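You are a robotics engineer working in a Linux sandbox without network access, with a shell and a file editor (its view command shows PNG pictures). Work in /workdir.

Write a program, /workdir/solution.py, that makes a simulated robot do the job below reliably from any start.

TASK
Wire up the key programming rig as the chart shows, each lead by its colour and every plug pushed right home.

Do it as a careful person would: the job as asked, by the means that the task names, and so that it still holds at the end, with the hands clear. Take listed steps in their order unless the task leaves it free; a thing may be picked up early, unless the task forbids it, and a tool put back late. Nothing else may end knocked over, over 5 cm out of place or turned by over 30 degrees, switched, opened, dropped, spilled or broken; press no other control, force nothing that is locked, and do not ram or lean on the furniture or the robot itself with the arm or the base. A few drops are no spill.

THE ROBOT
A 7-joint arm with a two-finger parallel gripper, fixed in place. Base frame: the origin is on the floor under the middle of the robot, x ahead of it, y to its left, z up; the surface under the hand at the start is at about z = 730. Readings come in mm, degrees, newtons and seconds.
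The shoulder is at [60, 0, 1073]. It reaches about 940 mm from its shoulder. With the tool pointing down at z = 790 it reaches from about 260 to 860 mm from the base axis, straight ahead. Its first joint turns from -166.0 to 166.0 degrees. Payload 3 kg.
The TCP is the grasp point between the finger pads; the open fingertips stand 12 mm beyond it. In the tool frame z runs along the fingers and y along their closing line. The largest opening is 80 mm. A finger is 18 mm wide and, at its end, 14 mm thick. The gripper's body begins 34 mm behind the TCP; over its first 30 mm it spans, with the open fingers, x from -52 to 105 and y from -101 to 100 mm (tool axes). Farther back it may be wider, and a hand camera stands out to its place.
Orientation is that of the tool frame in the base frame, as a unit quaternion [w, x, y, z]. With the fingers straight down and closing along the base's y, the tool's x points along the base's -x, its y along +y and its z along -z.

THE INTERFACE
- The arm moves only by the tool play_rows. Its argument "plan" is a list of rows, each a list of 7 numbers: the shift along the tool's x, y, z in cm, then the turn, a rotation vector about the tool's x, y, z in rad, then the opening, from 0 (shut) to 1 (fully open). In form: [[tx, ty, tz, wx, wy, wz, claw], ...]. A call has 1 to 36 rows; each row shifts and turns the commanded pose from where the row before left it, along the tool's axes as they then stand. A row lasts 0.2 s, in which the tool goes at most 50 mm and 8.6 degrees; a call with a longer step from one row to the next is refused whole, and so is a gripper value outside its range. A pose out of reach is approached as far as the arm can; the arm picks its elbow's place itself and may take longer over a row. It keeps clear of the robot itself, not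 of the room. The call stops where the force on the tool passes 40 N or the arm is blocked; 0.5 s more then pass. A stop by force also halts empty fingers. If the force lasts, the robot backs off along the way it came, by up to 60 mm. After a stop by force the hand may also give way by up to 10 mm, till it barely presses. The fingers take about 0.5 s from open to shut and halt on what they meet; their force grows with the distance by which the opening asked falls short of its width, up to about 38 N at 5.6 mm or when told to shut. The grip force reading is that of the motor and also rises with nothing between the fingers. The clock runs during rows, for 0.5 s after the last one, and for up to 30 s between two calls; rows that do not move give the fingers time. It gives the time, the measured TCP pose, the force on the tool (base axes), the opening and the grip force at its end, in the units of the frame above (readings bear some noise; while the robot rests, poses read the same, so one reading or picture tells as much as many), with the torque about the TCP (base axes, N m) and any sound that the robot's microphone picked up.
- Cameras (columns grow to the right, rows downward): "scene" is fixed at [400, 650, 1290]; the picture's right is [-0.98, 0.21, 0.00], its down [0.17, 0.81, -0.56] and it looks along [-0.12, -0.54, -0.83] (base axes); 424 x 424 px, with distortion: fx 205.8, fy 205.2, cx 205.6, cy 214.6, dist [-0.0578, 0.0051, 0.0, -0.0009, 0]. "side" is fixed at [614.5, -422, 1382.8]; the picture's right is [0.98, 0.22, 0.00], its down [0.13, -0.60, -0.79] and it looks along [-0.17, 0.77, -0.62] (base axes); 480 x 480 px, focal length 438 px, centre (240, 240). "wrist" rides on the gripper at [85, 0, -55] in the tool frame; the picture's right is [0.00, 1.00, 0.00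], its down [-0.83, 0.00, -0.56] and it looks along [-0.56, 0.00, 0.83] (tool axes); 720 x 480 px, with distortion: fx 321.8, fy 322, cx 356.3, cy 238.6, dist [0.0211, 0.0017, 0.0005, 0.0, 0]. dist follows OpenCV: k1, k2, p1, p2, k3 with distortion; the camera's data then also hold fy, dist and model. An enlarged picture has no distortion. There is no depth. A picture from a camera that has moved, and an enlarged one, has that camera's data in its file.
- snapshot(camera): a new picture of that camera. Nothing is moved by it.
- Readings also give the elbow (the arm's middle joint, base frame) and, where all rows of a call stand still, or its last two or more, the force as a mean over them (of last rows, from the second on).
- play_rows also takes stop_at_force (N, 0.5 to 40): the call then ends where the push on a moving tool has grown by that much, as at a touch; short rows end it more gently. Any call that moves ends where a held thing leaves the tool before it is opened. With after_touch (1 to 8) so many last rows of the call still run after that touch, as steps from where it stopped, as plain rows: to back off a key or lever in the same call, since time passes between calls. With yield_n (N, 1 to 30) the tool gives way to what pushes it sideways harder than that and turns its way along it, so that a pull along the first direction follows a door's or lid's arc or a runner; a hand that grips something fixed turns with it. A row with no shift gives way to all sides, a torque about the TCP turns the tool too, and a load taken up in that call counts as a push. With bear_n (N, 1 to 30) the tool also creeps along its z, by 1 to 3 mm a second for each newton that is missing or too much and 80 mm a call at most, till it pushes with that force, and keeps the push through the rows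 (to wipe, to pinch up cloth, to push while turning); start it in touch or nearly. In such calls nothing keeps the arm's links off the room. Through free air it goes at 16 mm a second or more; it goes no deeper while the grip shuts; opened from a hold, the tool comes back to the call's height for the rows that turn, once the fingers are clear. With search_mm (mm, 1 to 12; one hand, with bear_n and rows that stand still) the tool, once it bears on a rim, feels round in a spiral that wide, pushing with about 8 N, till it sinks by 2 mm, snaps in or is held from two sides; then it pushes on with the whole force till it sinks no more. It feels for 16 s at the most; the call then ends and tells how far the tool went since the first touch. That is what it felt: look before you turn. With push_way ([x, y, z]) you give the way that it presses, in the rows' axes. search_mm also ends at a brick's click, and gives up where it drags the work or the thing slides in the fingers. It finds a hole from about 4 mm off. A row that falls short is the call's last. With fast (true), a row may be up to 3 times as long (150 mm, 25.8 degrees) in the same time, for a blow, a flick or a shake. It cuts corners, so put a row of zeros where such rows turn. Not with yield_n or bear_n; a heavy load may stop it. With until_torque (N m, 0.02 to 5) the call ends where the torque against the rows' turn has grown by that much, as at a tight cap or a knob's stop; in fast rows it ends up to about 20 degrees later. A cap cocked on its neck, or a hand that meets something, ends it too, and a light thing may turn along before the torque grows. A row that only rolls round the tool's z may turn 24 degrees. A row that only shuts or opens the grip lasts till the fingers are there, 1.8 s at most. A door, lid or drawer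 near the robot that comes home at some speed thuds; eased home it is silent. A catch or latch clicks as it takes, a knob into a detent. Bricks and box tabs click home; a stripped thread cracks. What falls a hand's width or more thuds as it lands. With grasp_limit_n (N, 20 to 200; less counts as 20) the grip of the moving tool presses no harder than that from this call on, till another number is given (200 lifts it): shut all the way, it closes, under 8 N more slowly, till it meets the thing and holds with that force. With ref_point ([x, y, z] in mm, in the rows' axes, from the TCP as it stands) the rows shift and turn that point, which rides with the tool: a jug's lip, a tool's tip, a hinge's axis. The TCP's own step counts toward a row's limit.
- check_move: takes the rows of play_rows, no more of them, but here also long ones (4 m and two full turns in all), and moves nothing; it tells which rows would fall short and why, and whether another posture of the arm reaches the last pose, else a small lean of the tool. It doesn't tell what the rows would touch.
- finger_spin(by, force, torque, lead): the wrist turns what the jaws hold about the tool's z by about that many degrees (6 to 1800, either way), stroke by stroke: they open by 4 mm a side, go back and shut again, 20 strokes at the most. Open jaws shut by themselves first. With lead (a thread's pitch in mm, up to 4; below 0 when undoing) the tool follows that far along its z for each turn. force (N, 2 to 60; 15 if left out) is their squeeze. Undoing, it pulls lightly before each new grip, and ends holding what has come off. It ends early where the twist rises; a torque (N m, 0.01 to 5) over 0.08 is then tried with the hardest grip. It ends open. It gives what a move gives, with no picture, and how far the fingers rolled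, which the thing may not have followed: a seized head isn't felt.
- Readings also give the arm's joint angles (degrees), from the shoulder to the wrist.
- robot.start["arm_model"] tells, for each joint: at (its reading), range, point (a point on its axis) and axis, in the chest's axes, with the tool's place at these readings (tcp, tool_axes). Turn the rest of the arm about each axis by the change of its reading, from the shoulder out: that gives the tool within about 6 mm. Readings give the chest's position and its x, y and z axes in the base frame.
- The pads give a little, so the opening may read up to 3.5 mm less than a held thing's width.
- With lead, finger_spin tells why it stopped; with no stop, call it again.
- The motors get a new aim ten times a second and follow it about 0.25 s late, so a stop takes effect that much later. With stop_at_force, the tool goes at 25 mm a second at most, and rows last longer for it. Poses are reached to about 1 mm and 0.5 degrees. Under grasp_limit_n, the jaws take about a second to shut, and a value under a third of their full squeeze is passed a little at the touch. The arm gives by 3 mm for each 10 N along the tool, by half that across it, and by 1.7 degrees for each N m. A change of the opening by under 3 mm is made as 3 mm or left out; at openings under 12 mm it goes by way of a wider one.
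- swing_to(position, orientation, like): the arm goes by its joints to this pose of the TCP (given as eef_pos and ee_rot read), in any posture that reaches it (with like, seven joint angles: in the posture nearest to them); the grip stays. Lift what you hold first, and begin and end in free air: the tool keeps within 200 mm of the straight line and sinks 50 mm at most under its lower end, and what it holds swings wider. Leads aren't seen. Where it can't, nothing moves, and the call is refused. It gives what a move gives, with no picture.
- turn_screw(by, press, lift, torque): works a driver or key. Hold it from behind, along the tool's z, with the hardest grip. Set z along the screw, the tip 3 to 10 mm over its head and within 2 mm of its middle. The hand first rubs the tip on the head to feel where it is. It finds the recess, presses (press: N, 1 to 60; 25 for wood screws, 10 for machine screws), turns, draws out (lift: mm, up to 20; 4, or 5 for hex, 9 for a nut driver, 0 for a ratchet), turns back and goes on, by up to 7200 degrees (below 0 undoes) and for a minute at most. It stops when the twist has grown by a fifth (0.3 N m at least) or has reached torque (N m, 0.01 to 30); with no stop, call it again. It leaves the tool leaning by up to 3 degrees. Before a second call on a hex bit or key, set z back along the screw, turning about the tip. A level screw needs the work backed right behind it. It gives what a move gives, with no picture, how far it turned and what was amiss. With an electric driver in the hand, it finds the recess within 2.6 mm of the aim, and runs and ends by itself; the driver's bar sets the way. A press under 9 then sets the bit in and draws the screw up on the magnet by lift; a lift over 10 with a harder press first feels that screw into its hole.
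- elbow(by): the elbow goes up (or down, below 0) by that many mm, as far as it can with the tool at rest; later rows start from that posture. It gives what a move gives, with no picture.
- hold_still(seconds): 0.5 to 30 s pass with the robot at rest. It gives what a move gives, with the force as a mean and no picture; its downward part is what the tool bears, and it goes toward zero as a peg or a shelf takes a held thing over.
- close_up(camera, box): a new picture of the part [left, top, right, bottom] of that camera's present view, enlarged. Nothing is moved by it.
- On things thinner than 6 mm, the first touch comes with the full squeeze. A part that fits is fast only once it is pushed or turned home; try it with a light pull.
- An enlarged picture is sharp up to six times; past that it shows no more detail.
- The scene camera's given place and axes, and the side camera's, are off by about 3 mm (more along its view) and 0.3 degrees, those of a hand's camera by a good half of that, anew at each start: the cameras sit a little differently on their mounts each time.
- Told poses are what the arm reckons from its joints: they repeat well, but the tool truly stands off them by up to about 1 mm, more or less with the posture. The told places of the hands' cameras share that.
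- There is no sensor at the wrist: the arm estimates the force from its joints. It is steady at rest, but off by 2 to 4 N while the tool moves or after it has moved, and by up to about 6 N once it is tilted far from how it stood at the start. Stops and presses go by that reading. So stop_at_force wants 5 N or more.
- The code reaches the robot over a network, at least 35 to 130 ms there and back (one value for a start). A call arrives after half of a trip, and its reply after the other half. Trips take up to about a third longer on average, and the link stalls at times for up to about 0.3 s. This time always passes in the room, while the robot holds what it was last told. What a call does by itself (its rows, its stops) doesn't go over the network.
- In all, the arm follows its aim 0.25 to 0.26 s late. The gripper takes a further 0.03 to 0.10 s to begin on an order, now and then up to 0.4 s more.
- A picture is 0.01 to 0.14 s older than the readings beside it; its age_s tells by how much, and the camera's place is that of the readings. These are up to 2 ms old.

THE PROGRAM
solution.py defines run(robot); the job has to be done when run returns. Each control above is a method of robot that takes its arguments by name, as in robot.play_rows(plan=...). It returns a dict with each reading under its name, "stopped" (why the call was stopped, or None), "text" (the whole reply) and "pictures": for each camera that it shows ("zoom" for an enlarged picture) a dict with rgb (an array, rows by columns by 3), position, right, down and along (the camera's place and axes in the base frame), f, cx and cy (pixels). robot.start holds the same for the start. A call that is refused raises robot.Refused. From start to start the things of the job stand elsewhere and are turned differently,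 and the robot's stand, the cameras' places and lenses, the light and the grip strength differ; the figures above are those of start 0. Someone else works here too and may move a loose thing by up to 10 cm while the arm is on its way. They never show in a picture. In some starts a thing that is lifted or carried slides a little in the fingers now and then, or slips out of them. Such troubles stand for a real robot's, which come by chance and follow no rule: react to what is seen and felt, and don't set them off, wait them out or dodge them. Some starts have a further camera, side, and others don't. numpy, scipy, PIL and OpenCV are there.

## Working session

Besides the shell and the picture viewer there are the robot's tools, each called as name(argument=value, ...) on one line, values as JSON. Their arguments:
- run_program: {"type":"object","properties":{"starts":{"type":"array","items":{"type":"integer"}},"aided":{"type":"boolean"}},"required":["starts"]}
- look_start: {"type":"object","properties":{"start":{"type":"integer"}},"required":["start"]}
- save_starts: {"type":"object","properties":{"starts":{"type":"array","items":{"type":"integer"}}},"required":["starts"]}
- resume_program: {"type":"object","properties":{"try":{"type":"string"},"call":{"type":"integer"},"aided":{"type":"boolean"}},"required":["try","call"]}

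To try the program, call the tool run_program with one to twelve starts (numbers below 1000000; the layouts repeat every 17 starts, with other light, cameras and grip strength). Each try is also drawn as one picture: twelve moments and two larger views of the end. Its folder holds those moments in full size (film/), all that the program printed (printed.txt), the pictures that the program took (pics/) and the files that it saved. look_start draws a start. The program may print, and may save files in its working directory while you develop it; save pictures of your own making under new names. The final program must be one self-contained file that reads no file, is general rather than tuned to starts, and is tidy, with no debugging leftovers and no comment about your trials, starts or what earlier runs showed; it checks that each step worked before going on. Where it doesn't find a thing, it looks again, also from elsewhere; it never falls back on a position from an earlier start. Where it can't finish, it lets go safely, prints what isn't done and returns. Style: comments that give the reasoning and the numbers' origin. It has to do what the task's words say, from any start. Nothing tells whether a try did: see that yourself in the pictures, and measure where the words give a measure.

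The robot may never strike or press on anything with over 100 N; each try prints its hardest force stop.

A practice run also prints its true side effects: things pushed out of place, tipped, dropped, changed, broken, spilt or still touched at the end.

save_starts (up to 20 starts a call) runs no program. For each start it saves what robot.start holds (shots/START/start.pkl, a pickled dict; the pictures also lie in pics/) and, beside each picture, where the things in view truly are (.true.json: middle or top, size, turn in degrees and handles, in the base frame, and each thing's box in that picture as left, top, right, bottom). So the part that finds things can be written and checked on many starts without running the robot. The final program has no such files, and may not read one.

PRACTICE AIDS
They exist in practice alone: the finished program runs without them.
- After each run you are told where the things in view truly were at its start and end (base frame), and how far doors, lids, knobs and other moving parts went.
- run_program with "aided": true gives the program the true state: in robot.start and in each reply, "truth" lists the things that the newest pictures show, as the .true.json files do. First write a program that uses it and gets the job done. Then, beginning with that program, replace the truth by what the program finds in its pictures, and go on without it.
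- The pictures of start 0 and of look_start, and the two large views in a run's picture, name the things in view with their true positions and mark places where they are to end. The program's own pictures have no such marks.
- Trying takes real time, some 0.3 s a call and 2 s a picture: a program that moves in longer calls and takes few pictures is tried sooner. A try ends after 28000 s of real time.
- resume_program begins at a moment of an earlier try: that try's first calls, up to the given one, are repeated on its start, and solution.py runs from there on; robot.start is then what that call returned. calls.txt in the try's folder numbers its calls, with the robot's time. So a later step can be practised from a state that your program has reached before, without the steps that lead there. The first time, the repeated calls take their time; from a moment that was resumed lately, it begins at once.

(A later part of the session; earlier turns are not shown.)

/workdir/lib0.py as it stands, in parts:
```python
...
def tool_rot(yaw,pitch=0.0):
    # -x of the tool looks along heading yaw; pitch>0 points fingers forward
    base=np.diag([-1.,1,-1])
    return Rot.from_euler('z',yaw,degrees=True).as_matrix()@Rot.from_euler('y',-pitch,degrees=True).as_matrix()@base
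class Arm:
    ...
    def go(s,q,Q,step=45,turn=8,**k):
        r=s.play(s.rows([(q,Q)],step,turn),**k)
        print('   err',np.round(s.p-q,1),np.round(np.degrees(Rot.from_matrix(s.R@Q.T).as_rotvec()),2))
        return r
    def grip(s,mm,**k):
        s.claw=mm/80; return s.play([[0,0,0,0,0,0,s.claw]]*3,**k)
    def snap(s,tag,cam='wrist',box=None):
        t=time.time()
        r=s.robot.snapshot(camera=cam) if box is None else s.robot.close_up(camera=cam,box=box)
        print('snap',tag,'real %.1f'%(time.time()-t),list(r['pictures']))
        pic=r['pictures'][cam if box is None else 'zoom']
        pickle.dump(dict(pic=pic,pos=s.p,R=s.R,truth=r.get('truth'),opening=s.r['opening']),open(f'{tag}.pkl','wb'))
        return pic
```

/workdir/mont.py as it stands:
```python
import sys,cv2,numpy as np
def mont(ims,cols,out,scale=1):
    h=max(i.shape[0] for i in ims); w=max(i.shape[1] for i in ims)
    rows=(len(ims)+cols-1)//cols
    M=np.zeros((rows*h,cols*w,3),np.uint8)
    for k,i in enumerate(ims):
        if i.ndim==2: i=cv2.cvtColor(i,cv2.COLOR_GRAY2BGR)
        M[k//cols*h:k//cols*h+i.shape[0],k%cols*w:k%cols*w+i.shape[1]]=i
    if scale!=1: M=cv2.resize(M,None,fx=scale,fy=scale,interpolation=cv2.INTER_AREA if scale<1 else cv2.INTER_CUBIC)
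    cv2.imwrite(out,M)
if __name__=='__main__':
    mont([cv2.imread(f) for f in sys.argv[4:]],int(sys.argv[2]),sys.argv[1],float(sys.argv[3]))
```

```bash
cd /workdir; ls -R runs | head -70; head -c 1500 runs/002_start0/printed.txt; cat runs/002_start0/calls.txt | cut -c1-200; cat runs/002_start0/pics/*zoom*.json | head -3
```

```text
runs:
002_start0

runs/002_start0:
calls.txt
film
film.png
near0.pkl
near1.pkl
near2.pkl
nearz0.pkl
nearz1.pkl
nearz2.pkl
pics
printed.txt
solution.py
top.pkl
top2.pkl

runs/002_start0/film:
00_0s.png
01_0s.png
02_5s.png
03_5s.png
04_5s.png
05_5s.png
06_10s.png
07_10s.png
08_10s.png
09_10s.png
10_11s.png
11_11s.png

runs/002_start0/pics:
000_scene.json
000_scene.png
000_side.json
000_side.png
000_wrist.json
000_wrist.png
002_wrist.json
002_wrist.png
005_wrist.json
005_wrist.png
007_wrist.json
007_wrist.png
008_zoom.json
008_zoom.png
010_wrist.json
010_wrist.png
011_zoom.json
011_zoom.png
014_wrist.json
014_wrist.png
015_zoom.json
015_zoom.png
/workdir/runs/002_start0 ['.link', 'solution.py', 'printed.txt', 'pics']
['stopped', 'text', 'time', 'eef_pos', 'ee_rot', 'force', 'torque', 'opening', 'grip_force', 'joint angles', 'elbow', 'chest position', 'chest axes', 'truth', 'pictures', 'arm_model'] ['Refused', '__class__', '__delattr__', '__dict__', '__dir__', '__doc__', '__eq__', '__firstlineno__', '__format__', '__ge__', '__getattr__', '__getattribute__', '__getstate__', '__gt__', '__hash__', '__init__', '__init_subclass__', '__le__', '__lt__', '__module__', '__ne__', '__new__', '__reduce__', '__reduce_ex__', '__repr__', '__setattr__', '__sizeof__', '__static_attributes__', '__str__', '__subclasshook__', '__weakref__', '_answer', '_n', 'start']
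[{'name': 'green lead', 'centre': [241.0, 427.0, 734.0], 'corners': [[311.0, 447.0, 737.0], [279.0, 488.0, 737.0], [191.0, 418.0, 732.0], [219.0, 381.0, 732.0]], 'top_z': 738.0}, {'name': 'green plug', 'centre': [306.0, 509.0, 737.0], 'size': [17.0, 15.0, 72.0], 'yaw': -53.0, 'tilt': 90, 'foot_top_z': [730.0, 745.0]}, {'name': 'green plug', 'centre': [338.0, 467.0, 737.0], 'size': [17.0, 15.0, 72.0], 'yaw': -53.0, 'tilt': 90, 'foot_top_z': [730.0, 745.0]}, {'name': 'black lead', 'centre': [325.0, 334.0, 734.0], 'corners': [[397.0, 343.0, 737.0], [372.0, 389.0, 737.0], [274.0, 332.0, 732.0], [296.0, 292.0, 732.0]], 'top_z': 738.0}, {'name': 'black plug', 'centre': [393.0, 400.0, 737.0], 'size': [17.0, 15.0, 52.0], 'yaw': -61.0, 'tilt': 90, 'foot_top_z': [730.0, 745.0]}, {'name1 2.8 s play_rows
2 2.9 s snapshot
3 5.0 s play_rows
4 5.1 s snapshot
5 7.2 s play_rows
6 7.3 s snapshot
7 7.4 s close_up
8 8.8 s play_rows
9 8.9 s snapshot
10 9.0 s close_up
11 10.5 s play_rows
12 10.6 s snapshot
13 10.7 s close_up
{"position": [345.4, 356.4, 886.3], "right": [-0.7078, 0.7064, 0.0032], "down": [0.5859, 0.5846, 0.5613], "along": [0.3947, 0.3991, -0.8276], "f": 968.4, "cx": 348.9, "cy": 236.9, "age_s": 0.04}{"position": [466.3, 235.5, 885.6], "right": [-0.7083, 0.7059, 0.0008], "down": [0.583, 0.5841, 0.5647], "along": [0.3982, 0.4005, -0.8252], "f": 968.4, "cx": 348.9, "cy": 236.9, "age_s": 0.048}{"position": [585.8, 116.4, 886.2], "right": [-0.7033, 0.7109, -0.007], "down": [0.5831, 0.5824, 0.5664], "along": [0.4067, 0.3942, -0.8241], "f": 968.4, "cx": 348.9, "cy": 236.9, "age_s": 0.043}
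```

```bash
cd /workdir; P=runs/002_start0/pics; python3 mont.py v/a.png 2 1 $P/002_wrist.png $P/005_wrist.png $P/007_wrist.png $P/008_zoom.png $P/010_wrist.png $P/011_zoom.png $P/014_wrist.png $P/015_zoom.png
```

```text
(no output)
```

View /workdir/v/a.png

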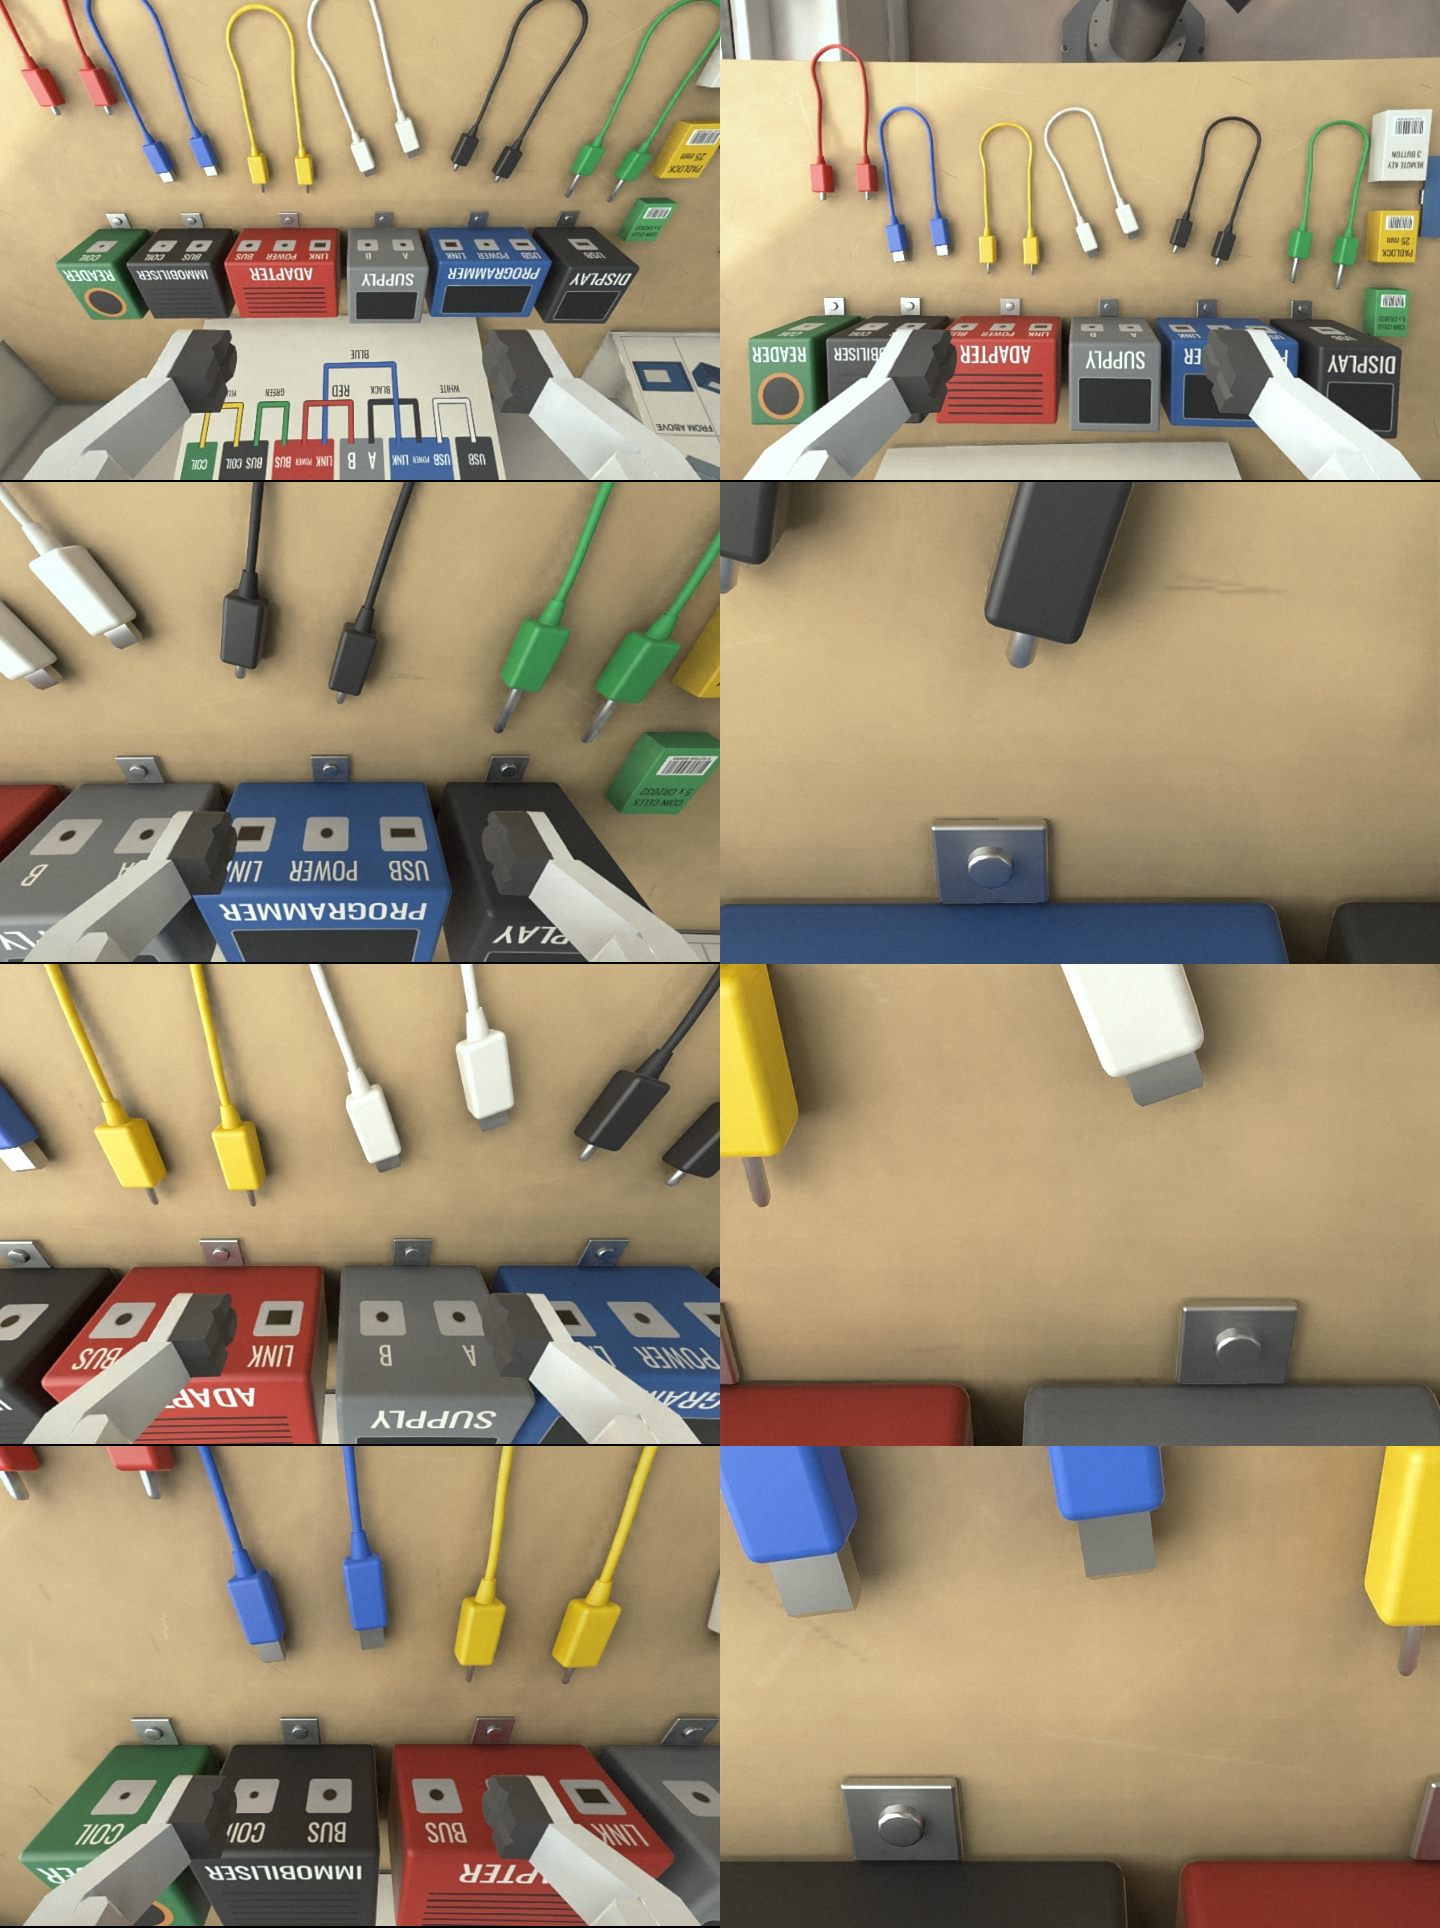

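```bash
cd /workdir; cat lib0.py > solution.py; cat >> solution.py <<'E'
def run(robot):
    a=Arm(robot)
    yaw=45
    f=np.array([np.cos(np.radians(yaw)),np.sin(np.radians(yaw)),0]); l=np.array([-f[1],f[0],0])
    c=np.array([520,290,730.])
    n=0
    for pitch,back,h in [(25,70,130),(25,20,110),(0,10,130)]:
        for k in ([240,150,50,-50,-150,-240] if n//6%2==0 else [-240,-150,-50,50,150,240]):
            a.go(c+[0,0,h]-back*f+k*l,tool_rot(yaw,pitch))
            a.snap(f'n{n:02d}')
            if pitch==25 and back==20: a.snap(f'z{n:02d}',box=[240,120,480,280])
            n+=1
    a.go(c+[0,0,150],tool_rot(yaw,0))
    for cam in ['side','scene']:
        a.snap(cam,cam)
    a.snap('sz','side',[150,60,390,300])
    for o in [80,40,17,0]:
        a.grip(o)
        a.snap(f'g{o}')
        a.snap(f'gz{o}',box=[240,280,480,440])
E
```

```text
(no output)
```

run_program(starts=[0])

```text
start 0: the program ran to its end; ended at 39 s after 58 calls; force stops 0; side effects: none; picture: runs/003_start0/film.png
truly, at the start (base frame, mm): green lead middle [241.0, 427.0, 734.0]; green plug middle [306.0, 509.0, 737.0], turned -53.0 degrees; green plug middle [338.0, 467.0, 737.0], turned -53.0 degrees; black lead middle [325.0, 334.0, 734.0]; black plug middle [393.0, 400.0, 737.0], turned -61.0 degrees; black plug middle [418.0, 355.0, 737.0], turned -61.0 degrees; white lead middle [439.0, 206.0, 734.0]; white plug middle [451.0, 298.0, 737.0], turned -23.0 degrees; white plug middle [500.0, 280.0, 737.0], turned -24.0 degrees; yellow lead middle [513.0, 159.0, 734.0]; yellow plug middle [560.0, 247.0, 737.0], turned -43.0 degrees; yellow plug middle [596.0, 209.0, 737.0], turned -44.0 degrees; blue lead middle [585.0, 65.0, 734.0]; blue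 plug middle [620.0, 155.0, 737.0], turned -37.0 degrees; blue plug middle [662.0, 123.0, 737.0], turned -37.0 degrees; red lead middle [589.0, -35.0, 734.0]
truly, at the end (base frame, mm): green lead middle [241.0, 427.0, 734.0]; green plug middle [306.0, 509.0, 737.0], turned -53.0 degrees; green plug middle [338.0, 467.0, 737.0], turned -53.0 degrees; black lead middle [325.0, 334.0, 734.0]; black plug middle [393.0, 400.0, 737.0], turned -61.0 degrees; black plug middle [418.0, 355.0, 737.0], turned -61.0 degrees; white lead middle [439.0, 206.0, 734.0]; white plug middle [451.0, 298.0, 737.0], turned -23.0 degrees; white plug middle [500.0, 280.0, 737.0], turned -24.0 degrees; yellow lead middle [513.0, 159.0, 734.0]; yellow plug middle [560.0, 247.0, 737.0], turned -43.0 degrees; yellow plug middle [596.0, 209.0, 737.0], turned -44.0 degrees; blue lead middle [585.0, 65.0, 734.0]; blue plug middle [620.0, 155.0, 737.0], turned -37.0 degrees; blue plug middle [662.0, 123.0, 737.0], turned -37.0 degrees; red lead middle [589.0, -35.0, 734.0]
 [-1.6, 0.2, -0.3] T [-0.05, -0.14, -0.06] open 79.9 0.0 stop None real 0.7 []
   err [ 0.5 -1.2  0.5] [ 0.2  -0.04 -0.15]
snap n10 real 0.7 ['wrist']
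snap z10 real 0.6 ['zoom']
  play 3 t 19.6 pos [335.1, 446.2, 839.7] F [-0.5, -1.1, 0.6] T [0.04, 0.07, -0.04] open 79.9 0.0 stop None real 0.7 []
   err [-1.1  0.6 -0.3] [ 0.16  0.06 -0.14]
snap n11 real 0.7 ['wrist']
snap z11 real 0.6 ['zoom']
  play 4 t 21.7 pos [343.6, 452.7, 860.4] F [0.3, -0.9, 0.2] T [0.01, 0.02, -0.18] open 79.9 0.0 stop None real 0.9 []
   err [0.4 0.1 0.4] [0.08 0.41 0.39]
snap n12 real 0.9 ['wrist']
  play 2 t 23.5 pos [406.2, 389.9, 860.4] F [-1.0, -0.7, 1.6] T [-0.01, -0.04, 0.08] open 79.9 0.0 stop None real 0.9 []
   err [-0.7  0.9  0.4] [-0.02 -0.26  0.03]
snap n13 real 0.7 ['wrist']
  play 3 t 25.0 pos [477.9, 317.7, 860.6] F [0.0, 0.2, -1.2] T [-0.2, 0.04, -0.04] open 79.9 0.1 stop None real 0.7 []
   err [ 0.3 -0.6  0.6] [-0.26  0.02  0.03]
snap n14 real 0.7 ['wrist']
  play 3 t 26.5 pos [548.4, 247.3, 860.1] F [-0.9, -0.9, -0.4] T [-0.04, -0.09, -0.07] open 79.9 0.1 stop None real 0.7 []
   err [ 0.1 -0.3  0.1] [ 0.21  0.09 -0.08]
snap n15 real 0.7 ['wrist']
  play 3 t 28.0 pos [618.5, 177.0, 860.1] F [-0.4, 0.4, 0.3] T [-0.11, 0.02, -0.01] open 79.9 0.1 stop None real 0.7 []
   err [-0.5  0.1  0.1] [ 0.21  0.09 -0.08]
snap n16 real 0.8 ['wrist']
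  play 3 t 29.5 pos [682.3, 113.4, 859.7] F [-2.2, -0.7, 1.0] T [0.0, -0.18, -0.16] open 79.9 0.0 stop None real 0.7 []
   err [-0.3  0.2 -0.3] [-0.42 -0.18  0.03]
snap n17 real 0.7 ['wrist']
  play 6 t 32.2 pos [521.3, 288.3, 880.5] F [0.7, -1.0, 1.9] T [-0.06, -0.05, -0.03] open 79.9 0.0 stop None real 1.2 []
   err [ 1.3 -1.7  0.5] [ 0.15 -0.06 -0.08]
snap side real 0.5 ['side']
snap scene real 0.5 ['scene']
snap sz real 0.5 ['zoom']
  play 3 t 33.8 pos [521.4, 288.2, 880.5] F [0.7, -0.8, 2.0] T [-0.08, -0.04, -0.02] open 79.9 0.2 stop None real 0.5 []
snap g80 real 0.7 ['wrist']
snap gz80 real 0.6 ['zoom']
  play 3 t 35.5 pos [521.4, 288.2, 880.5] F [0.7, -0.8, 2.0] T [-0.09, -0.05, -0.02] open 40.0 0.0 stop None real 0.7 []
snap g40 real 0.7 ['wrist']
snap gz40 real 0.6 ['zoom']
  play 3 t 37.2 pos [521.4, 288.2, 880.5] F [0.7, -0.9, 1.9] T [-0.09, -0.03, -0.02] open 16.9 0.0 stop None real 0.7 []
snap g17 real 0.7 ['wrist']
snap gz17 real 0.6 ['zoom']
  play 3 t 38.9 pos [521.4, 288.2, 880.5] F [0.6, -0.8, 2.0] T [-0.09, -0.05, -0.02] open 0.0 29.5 stop None real 0.7 []
snap g0 real 0.8 ['wrist']
snap gz0 real 0.6 ['zoom']
```

```bash
cd /workdir; cat > pk.py <<'E'
import pickle,cv2,sys,numpy as np
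from mont import mont
def L(f): return pickle.load(open(f,'rb'))
def bgr(d): return np.ascontiguousarray(d['pic']['rgb'][...,::-1])
if __name__=='__main__':
    run=sys.argv[1]
    mont([bgr(L(f'{run}/{t}.pkl')) for t in sys.argv[4:]],int(sys.argv[2]),'v/a.png',float(sys.argv[3]))
E
python3 pk.py runs/003_start0 2 1 n01 n04 z07 z10 sz gz17 g17 gz0
```

```text
(no output)
```

View /workdir/v/a.png

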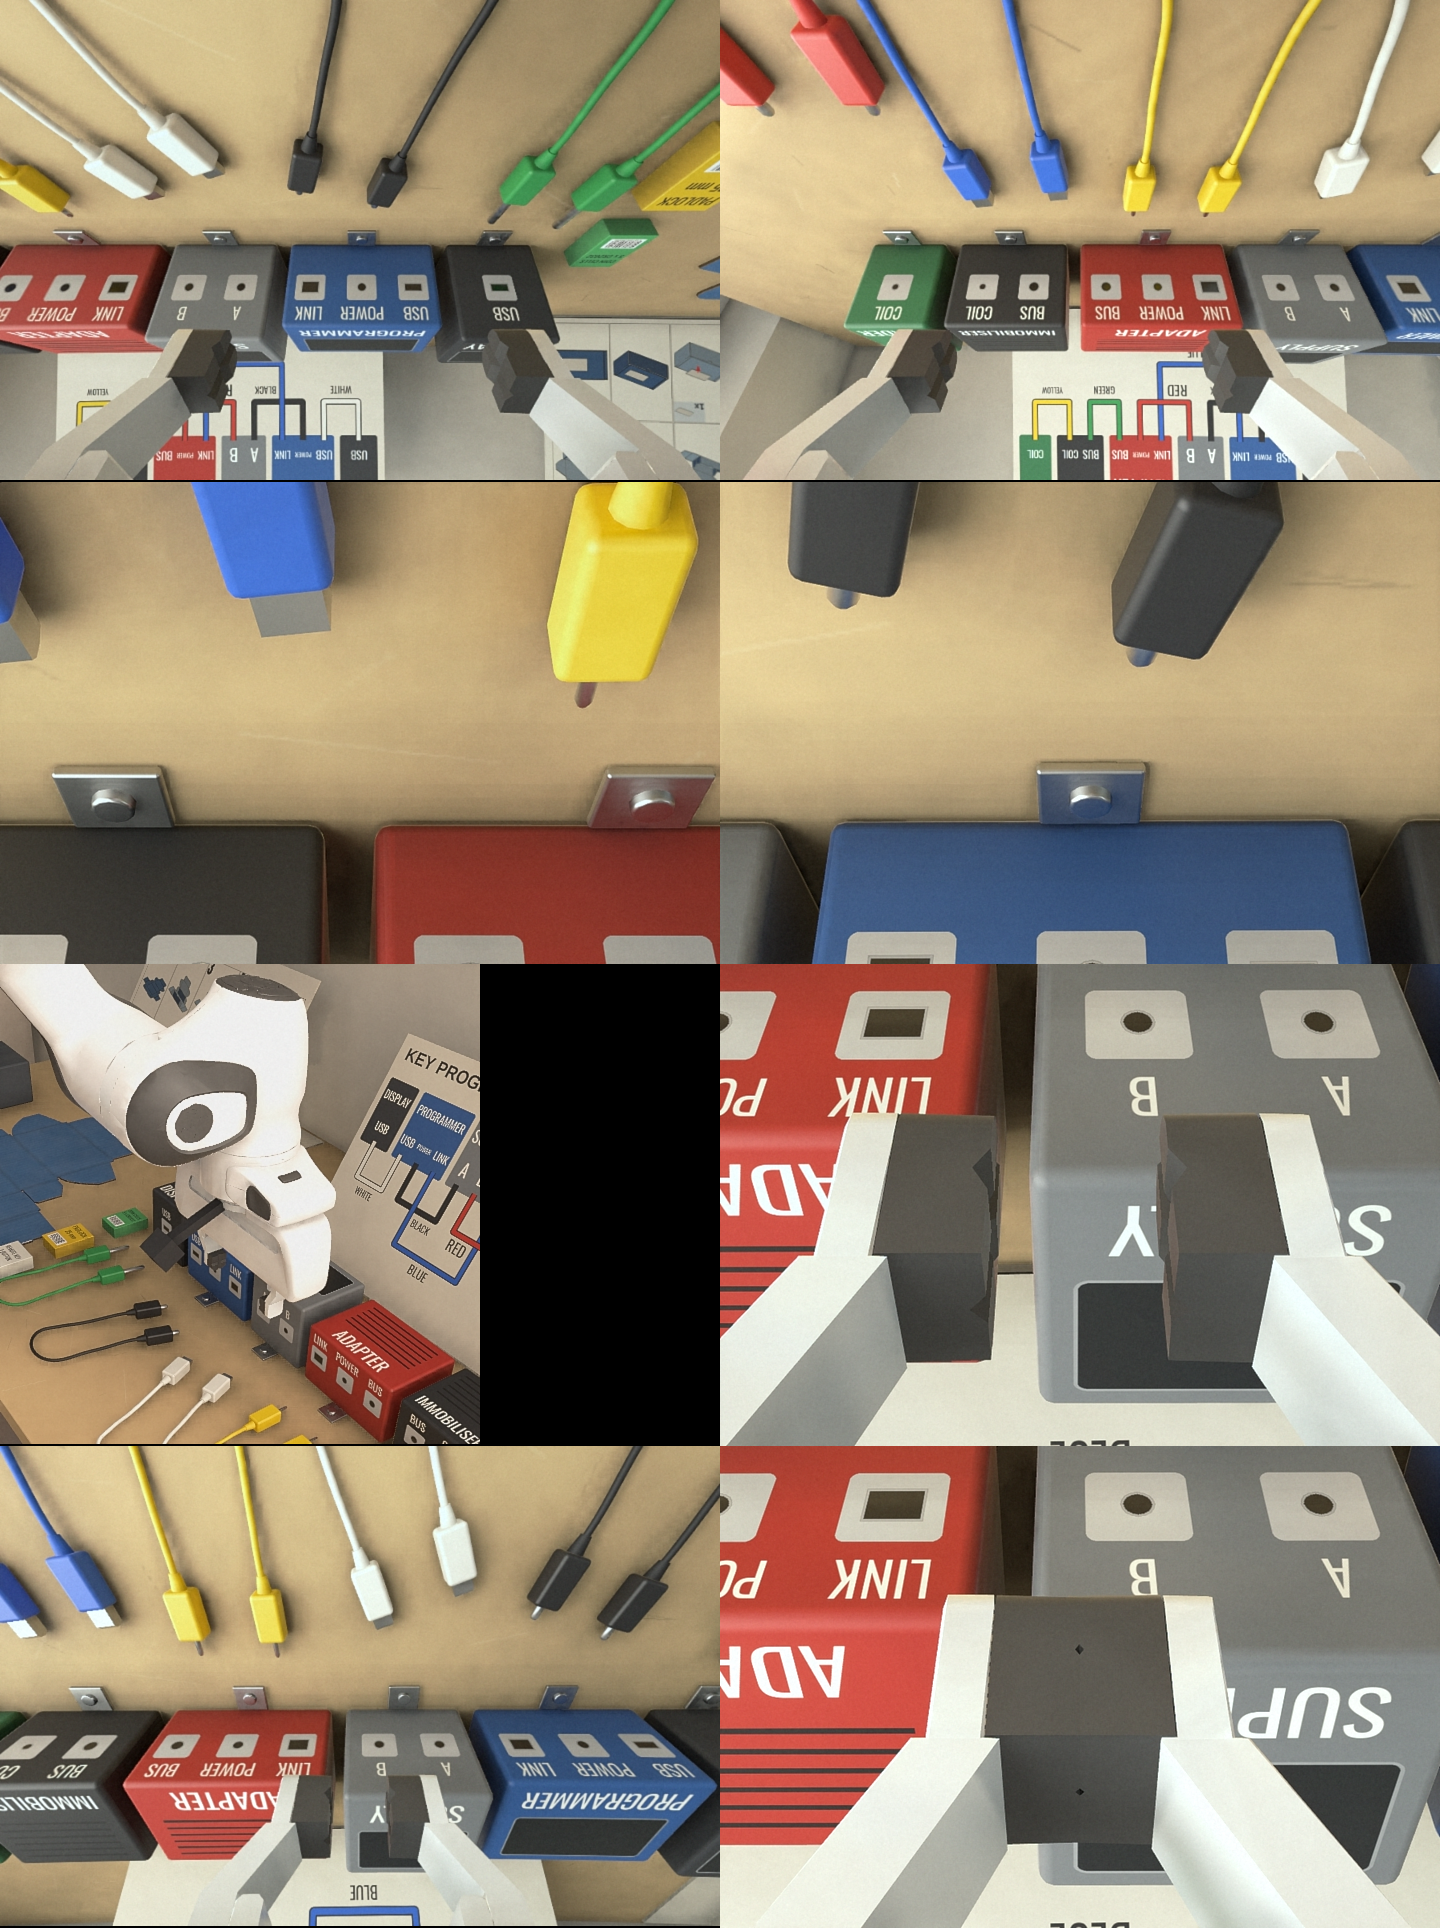

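```bash
cd /workdir; cat > cam.py <<'E'
import numpy as np,cv2
class View:
    def __init__(s,pic):
        s.rgb=pic['rgb']; s.o=np.array(pic['position'],float)
        M=np.array([pic['right'],pic['down'],pic['along']],float); u,_,v=np.linalg.svd(M); s.M=u@v
        s.K=np.array([[pic['f'],0,pic['cx']],[0,pic.get('fy',pic['f']),pic['cy']],[0,0,1.]])
        s.dist=np.array(pic.get('dist',np.zeros(5)),float)
    def px(s,P):
        c=(np.asarray(P,float)-s.o)@s.M.T
        x=c[...,0]/c[...,2]; y=c[...,1]/c[...,2]; r2=x*x+y*y
        k1,k2,p1,p2,k3=s.dist; g=1+r2*(k1+r2*(k2+r2*k3))
        xd=x*g+2*p1*x*y+p2*(r2+2*x*x); yd=y*g+p1*(r2+2*y*y)+2*p2*x*y
        return np.stack([xd*s.K[0,0]+s.K[0,2],yd*s.K[1,1]+s.K[1,2]],-1)
    def ray(s,uv):
        n=cv2.undistortPoints(np.asarray(uv,float).reshape(-1,1,2),s.K,s.dist).reshape(-1,2)
        d=np.c_[n,np.ones(len(n))]@s.M
        return d/np.linalg.norm(d,axis=1,keepdims=True)
    def hit(s,uv,p,n):
        d=s.ray(uv); return s.o+d*(((np.array(p)-s.o)@n)/(d@n))[:,None]
    def ortho(s,o,a,b,ar,br,res):
        A,B=np.meshgrid(np.arange(*ar,res),np.arange(*br,res))
        uv=s.px(o+A[...,None]*a+B[...,None]*b).astype(np.float32)
        return cv2.remap(s.rgb,uv[...,0],uv[...,1],cv2.INTER_CUBIC)
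def plates(v):
    g=v.rgb.min(2).astype(np.float32); out=[]
    for th in range(60,220,10):
        m=(g>th).astype(np.uint8)
        cs,h=cv2.findContours(m,cv2.RETR_CCOMP,cv2.CHAIN_APPROX_NONE)
        for i,c in enumerate(cs):
            if h[0][i][3]>=0 or h[0][i][2]<0: continue
            k=h[0][i][2]
            if h[0][k][0]>=0: continue
            A=cv2.contourArea(c); a=cv2.contourArea(cs[k])
            if A<150 or A>30000 or not .02<a/A<.4 or A<.93*cv2.contourArea(cv2.convexHull(c)): continue
            M=cv2.moments(c); m2=cv2.moments(cs[k])
            p=np.array([M['m10'],M['m01']])/M['m00']; q=np.array([m2['m10'],m2['m01']])/m2['m00']
            if np.linalg.norm(p-q)>.08*A**.5: continue
            out.append((q,A,a))
    res=[]
    while out:
        q=out[0][0]; grp=[o for o in out if np.linalg.norm(o[0]-q)<4]; out=[o for o in out if np.linalg.norm(o[0]-q)>=4]
        res.append(np.mean([o[0] for o in grp],0))
    return np.array(res).reshape(-1,2)
E
cat > t1.py <<'E'
from pk import *; from cam import *
V=[View(L(f'runs/003_start0/n{i:02d}.pkl')['pic']) for i in range(18)]
f=np.array([1,1,0])/2**.5; l=np.array([-1,1,0])/2**.5; c=np.array([520,290,730.])
obs=[]
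for i,v in enumerate(V):
    P=plates(v)
    if not len(P): continue
    H=v.hit(P,c+70*f,f)
    for uv,h,d in zip(P,H,v.ray(P)):
        if 15<h[2]-730<55: obs.append((i,uv,h,v.o,d))
    print(i,sorted([(round((h-c)@l),round(h[2]-730)) for h in H]))
pickle.dump(obs,open('obs.pkl','wb'))
E
python3 t1.py
```

```text
0 [(19, 45), (60, 45), (115, 45), (156, 45), (197, 45), (266, 45)]
1 [(-79, 45), (-38, 45), (17, 45), (58, 45), (113, 45), (155, 45), (196, 44), (265, 44)]
2 [(-180, 45), (-123, 45), (-82, 45), (-41, 45), (15, 45), (56, 45), (111, 45), (153, 45), (194, 45), (263, 45)]
3 [(-293, 46), (-224, 45), (-183, 45), (-125, 45), (-84, 45), (-43, 45), (13, 45), (54, 45), (110, 45), (151, 45), (192, 45)]
4 [(-296, 45), (-226, 45), (-185, 45), (-127, 45), (-86, 44), (-45, 44), (11, 44), (52, 44), (108, 44)]
5 [(-297, 45), (-228, 45), (-186, 45), (-128, 45), (-87, 45), (-46, 44), (10, 44)]
6 [(-297, 45), (-228, 45), (-187, 45), (-129, 44), (-88, 44), (-47, 44)]
7 [(-295, 45), (-226, 45), (-185, 45), (-127, 44), (-86, 44), (-45, 44), (10, 44), (51, 44)]
8 [(-223, 45), (-182, 45), (-125, 45), (-84, 45), (-43, 45), (12, 45), (53, 45), (109, 45), (150, 45)]
9 [(-121, 45), (-81, 45), (-40, 45), (15, 45), (56, 45), (111, 44), (152, 44), (193, 44), (262, 44)]
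10 [(-37, 45), (18, 45), (59, 45), (114, 45), (154, 45), (195, 45), (264, 45)]
11 [(61, 45), (116, 45), (157, 45), (198, 45), (266, 45)]
12 [(62, 47), (188, 89), (198, 47), (266, 47), (286, 97)]
13 [(-37, 47), (18, 47), (113, 47), (154, 47), (169, 89), (178, 89), (195, 47)]
14 [(-121, 48), (-80, 47), (15, 47), (56, 47), (111, 47), (192, 47), (261, 47)]
15 [(-222, 47), (-182, 47), (-84, 47), (-63, 88), (-43, 47), (12, 47), (108, 46), (149, 46)]
16 [(-294, 47), (-185, 47), (-127, 47), (-87, 47), (9, 46), (50, 46)]
17 [(-297, 48), (-295, 89), (-228, 47), (-187, 47), (-89, 47), (-85, 89), (-48, 47)]
```

```bash
cd /workdir; cat > t2.py <<'E'
from pk import *; from cam import *
np.set_printoptions(suppress=True,precision=2,linewidth=150)
obs=pickle.load(open('obs.pkl','rb'))
f=np.array([1,1,0])/2**.5; l=np.array([-1,1,0])/2**.5; c=np.array([520,290,730.])
S=np.array([264,195,154,113,57,15,-41,-83,-125,-184,-225,-295])
P=[]
for k,s in enumerate(S):
    o=[x for x in obs if abs((x[2]-c)@l-s)<10]
    A=sum(np.eye(3)-np.outer(x[4],x[4]) for x in o); b=sum((np.eye(3)-np.outer(x[4],x[4]))@x[3] for x in o)
    p=np.linalg.solve(A,b); P.append(p)
    e=[np.linalg.norm(np.cross(p-x[3],x[4])) for x in o]
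    print(k,len(o),p,(p-c)@f,(p-c)@l,np.mean(e),np.max(e))
P=np.array(P); m=P.mean(0); u=np.linalg.svd(P[:,:2]-m[:2])[2][0]; u=np.r_[u,0]; 
if u@l>0:u=-u
n=np.array([-u[1],u[0],0]); print(np.degrees(np.arctan2(n[1],n[0])),(P-P[0])@u,(P-m)@n,np.diff(P@u))
o=m.copy(); o=o+u*((P[0]-m)@u); o[2]=730
pickle.dump((o,u,n,P),open('rig0.pkl','wb'))
ims=[]
for t in ['n01','n04']:
    v=View(L(f'runs/003_start0/{t}.pkl')['pic'])
    im=v.ortho(o,u,np.array([0,0,-1.]),(-60,620),(-100,10),1/2.5)[...,::-1].copy()
    for x in range(-50,620,50): cv2.line(im,(int((x+60)*2.5),265),(int((x+60)*2.5),275),(0,0,255)); cv2.putText(im,str(x),(int((x+60)*2.5),268),0,.4,(0,0,255))
    for z in range(0,100,10): cv2.line(im,(0,int((100-z)*2.5)),(1700,int((100-z)*2.5)),(0,255,255),1) if z in(0,70,80,90) else 0
    ims.append(im)
v=View(L(f'runs/002_start0/top.pkl')['pic'])
for v in [v,View(L(f'runs/002_start0/top2.pkl')['pic'])]:
  im=v.ortho(o,u,-n,(-60,620),(-100,300) if len(ims)==3 else (-100,30),1/2.5)[...,::-1].copy()
  ims.append(im)
cv2.imwrite('v/a.png',np.vstack(ims))
E
python3 t2.py
```

```text
0 8 [384.12 530.91 772.91] 74.26561690728114 266.43540548285887 0.2299351019858611 0.530154488137169
1 10 [433.76 481.64 772.89] 74.52999031164187 196.49691454104473 0.266723456548094 0.5427647902000736
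2 10 [463.49 452.11 772.77] 74.66885097341984 154.58344943725453 0.2795872477586281 0.5086281140634309
3 12 [493.27 422.47 772.75] 74.76821104036226 112.56634529589704 0.3166115218793248 0.6817424586520305
4 13 [533.32 382.73 772.68] 74.98873701189363 56.15514148015696 0.3348350163542745 0.6886539265967169
5 14 [563.   352.85 772.68] 74.85129703386657 14.036343442465299 0.3881576001169801 0.6814289586017098
6 13 [602.95 312.93 772.78] 74.86753354417496 -42.444408993434585 0.4142700164831459 0.6509665700770446
7 13 [632.84 283.32 772.73] 75.06153033725614 -84.51201415348201 0.3507937751407877 0.4923168580989937
8 10 [662.58 253.65 772.76] 75.11543689108231 -126.52419970041478 0.3621625643147922 0.4231099239013071
9 10 [704.36 211.84 772.9 ] 75.09279409390518 -185.62674560946897 0.3001070818055408 0.40180782877747734
10 8 [734.15 182.21 772.86] 75.21075324228363 -227.64751073506633 0.2814870210152701 0.467185332354988
11 7 [784.58 132.06 772.87] 75.40540624345945 -298.7633080520834 0.24115030973691426 0.46225339106480373
45.09633938825919 [  0.    69.94 111.85 153.87 210.28 252.4  308.88 350.95 392.96 452.06 494.08 565.2 ] [-0.17 -0.02  0.05  0.08  0.2  -0.   -0.08  0.04  0.02 -0.1  -0.05  0.02] [69.94 41.91 42.02 56.41 42.12 56.48 42.07 42.01 59.1  42.02 71.12]
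```

View /workdir/v/a.png

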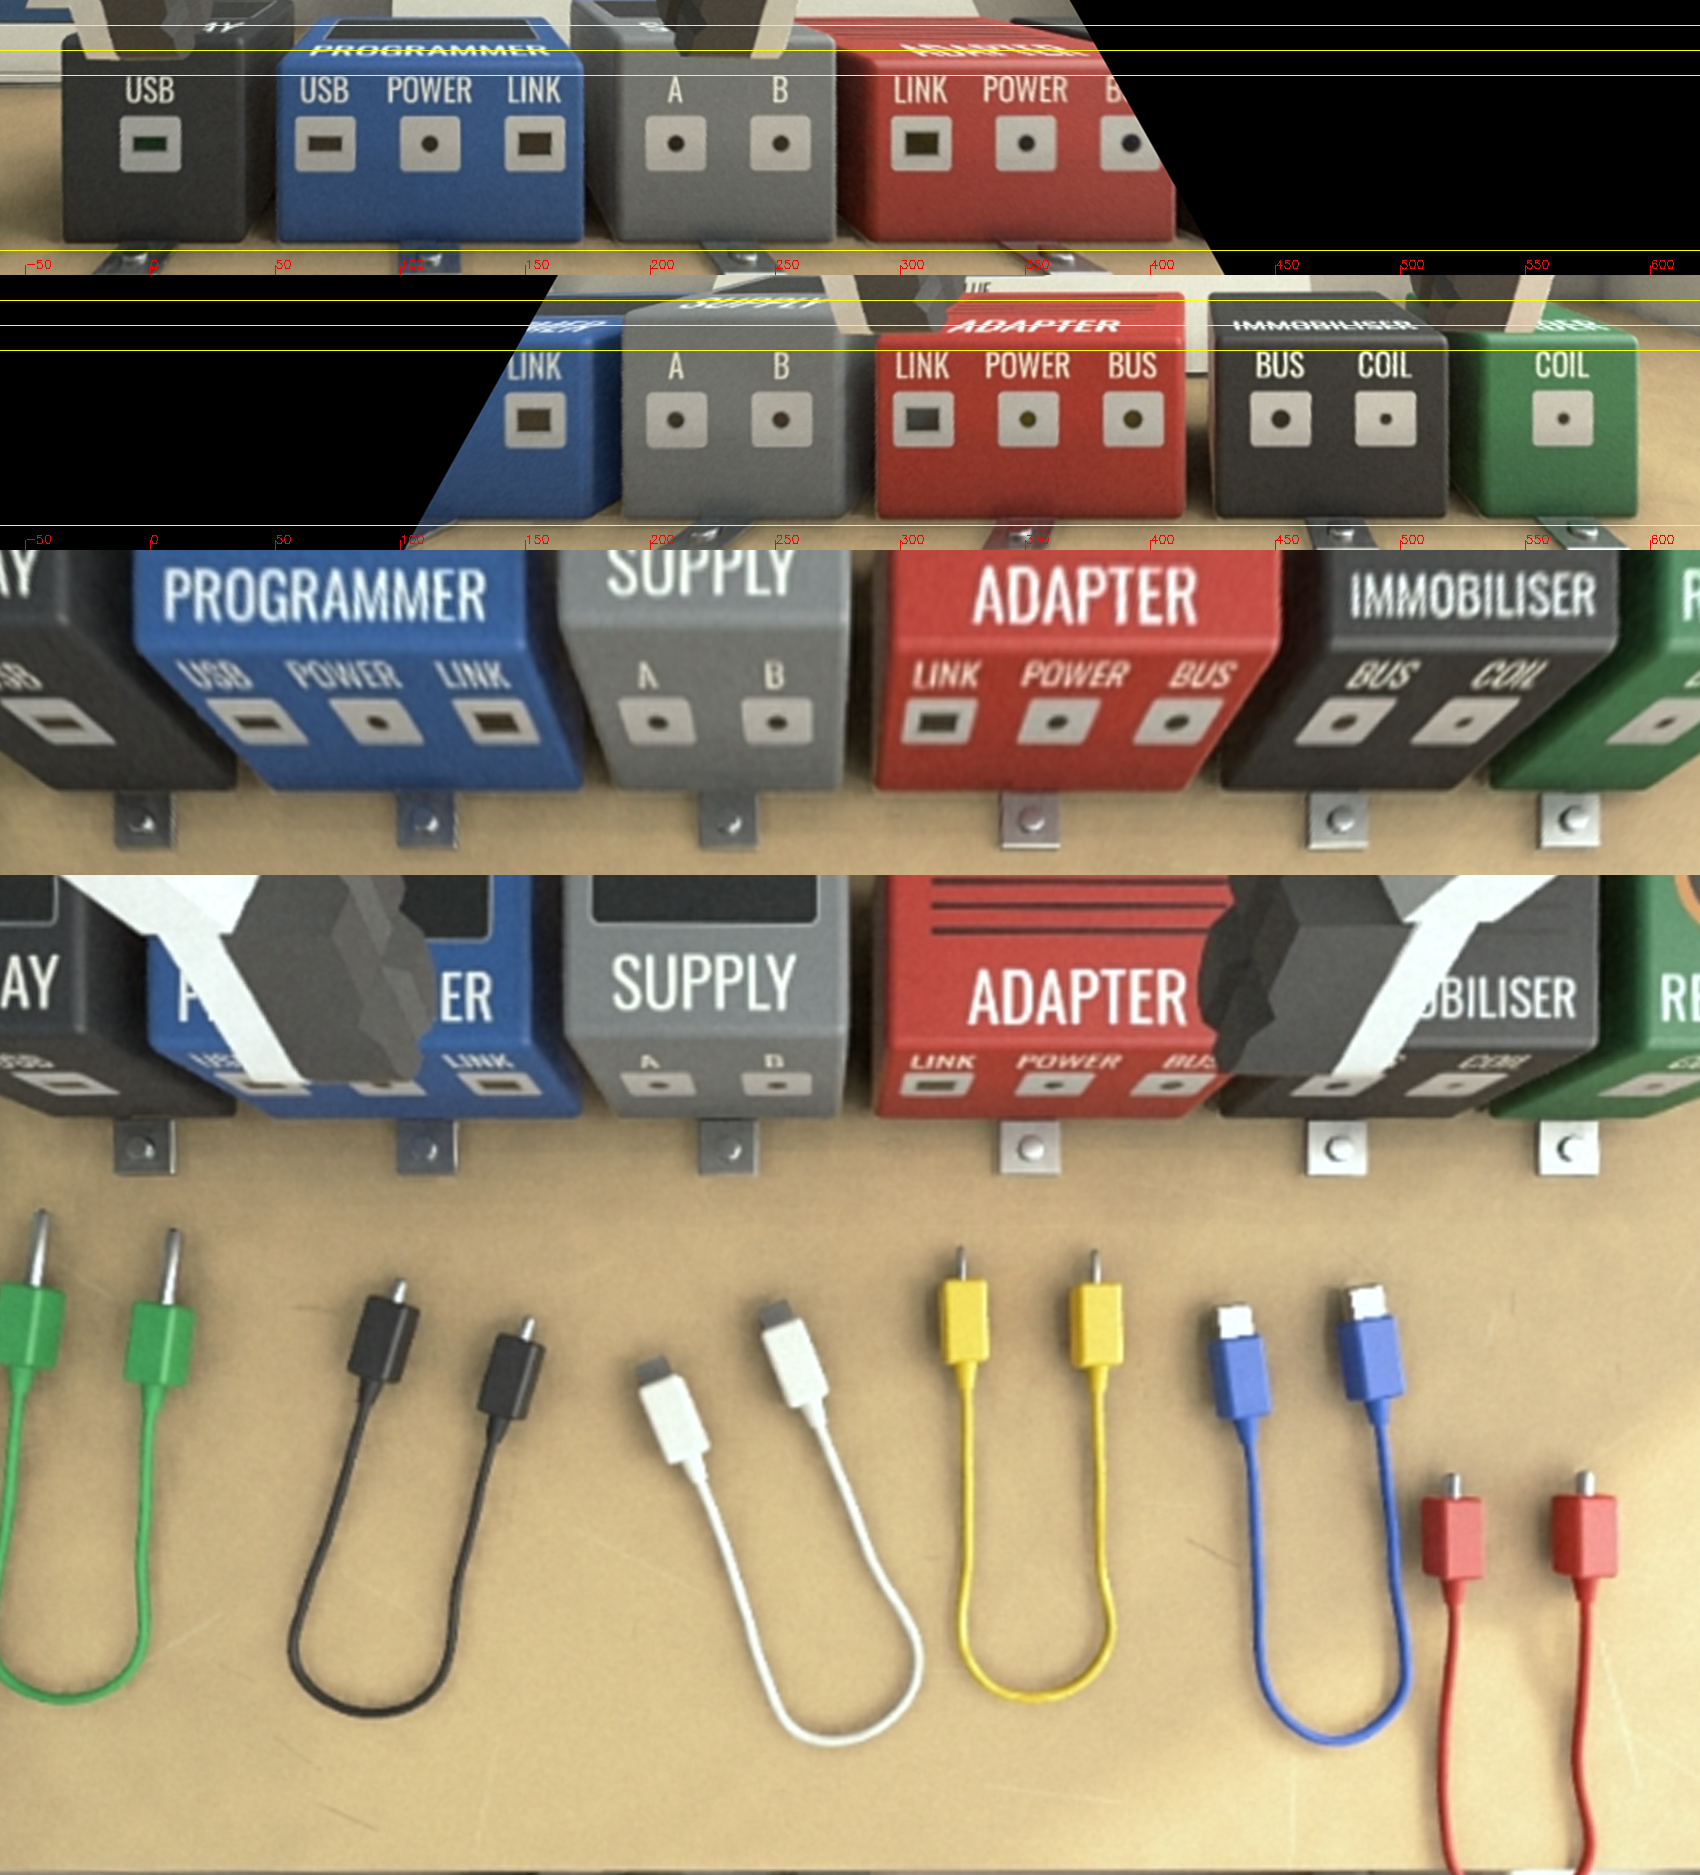

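```bash
cd /workdir; cat lib0.py > solution.py; cat >> solution.py <<'E'
def hd(y): return np.array([np.cos(np.radians(y)),np.sin(np.radians(y)),0])
Z=np.array([0,0,1.])
def run(robot):
    a=Arm(robot)
    o=np.array([384.1,530.9,730.]); n=hd(45.1); u=hd(-44.9)
    yaw=37; c=np.array([338,467,730.])-9*hd(yaw)
    P=12
    a.claw=40/80
    a.go(c+80*Z,tool_rot(yaw,P)); a.snap('a0')
    a.go(c+25*Z,tool_rot(yaw,P)); a.snap('a1')
    a.go(c+5*Z,tool_rot(yaw,P),step=3,stop_at_force=6); a.snap('a2')
    print(a.r['text'])
    z=a.p[2]
    a.go(c+(z-730+2)*Z,tool_rot(yaw,P),step=3)
    a.grip(0); a.snap('a3'); a.snap('a3z',box=[240,240,480,400])
    for i,h in enumerate([60,120,200,280,360]):
        a.go(c+h*Z-60*n*min(1,h/200),tool_rot(yaw,P),step=15); a.snap(f's{i}','side',[60,0,360,300])
    a.snap('a4'); a.snap('a4z',box=[240,240,480,400])
    t=o+393*u-150*n
    a.go(t+360*Z,tool_rot(45,P),step=25); a.snap('s5','side')
    for i,h in enumerate([300,240,180,120,60]):
        a.go(t+h*Z,tool_rot(45,P),step=15); a.snap(f't{i}','side',[160,180,460,480])
    a.go(o+393*u-90*n+46*Z,tool_rot(45,P),step=15); a.snap('t5','side',[160,180,460,480]); a.snap('a5'); a.snap('a5z',box=[240,240,480,400])
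E
```

```text
(no output)
```

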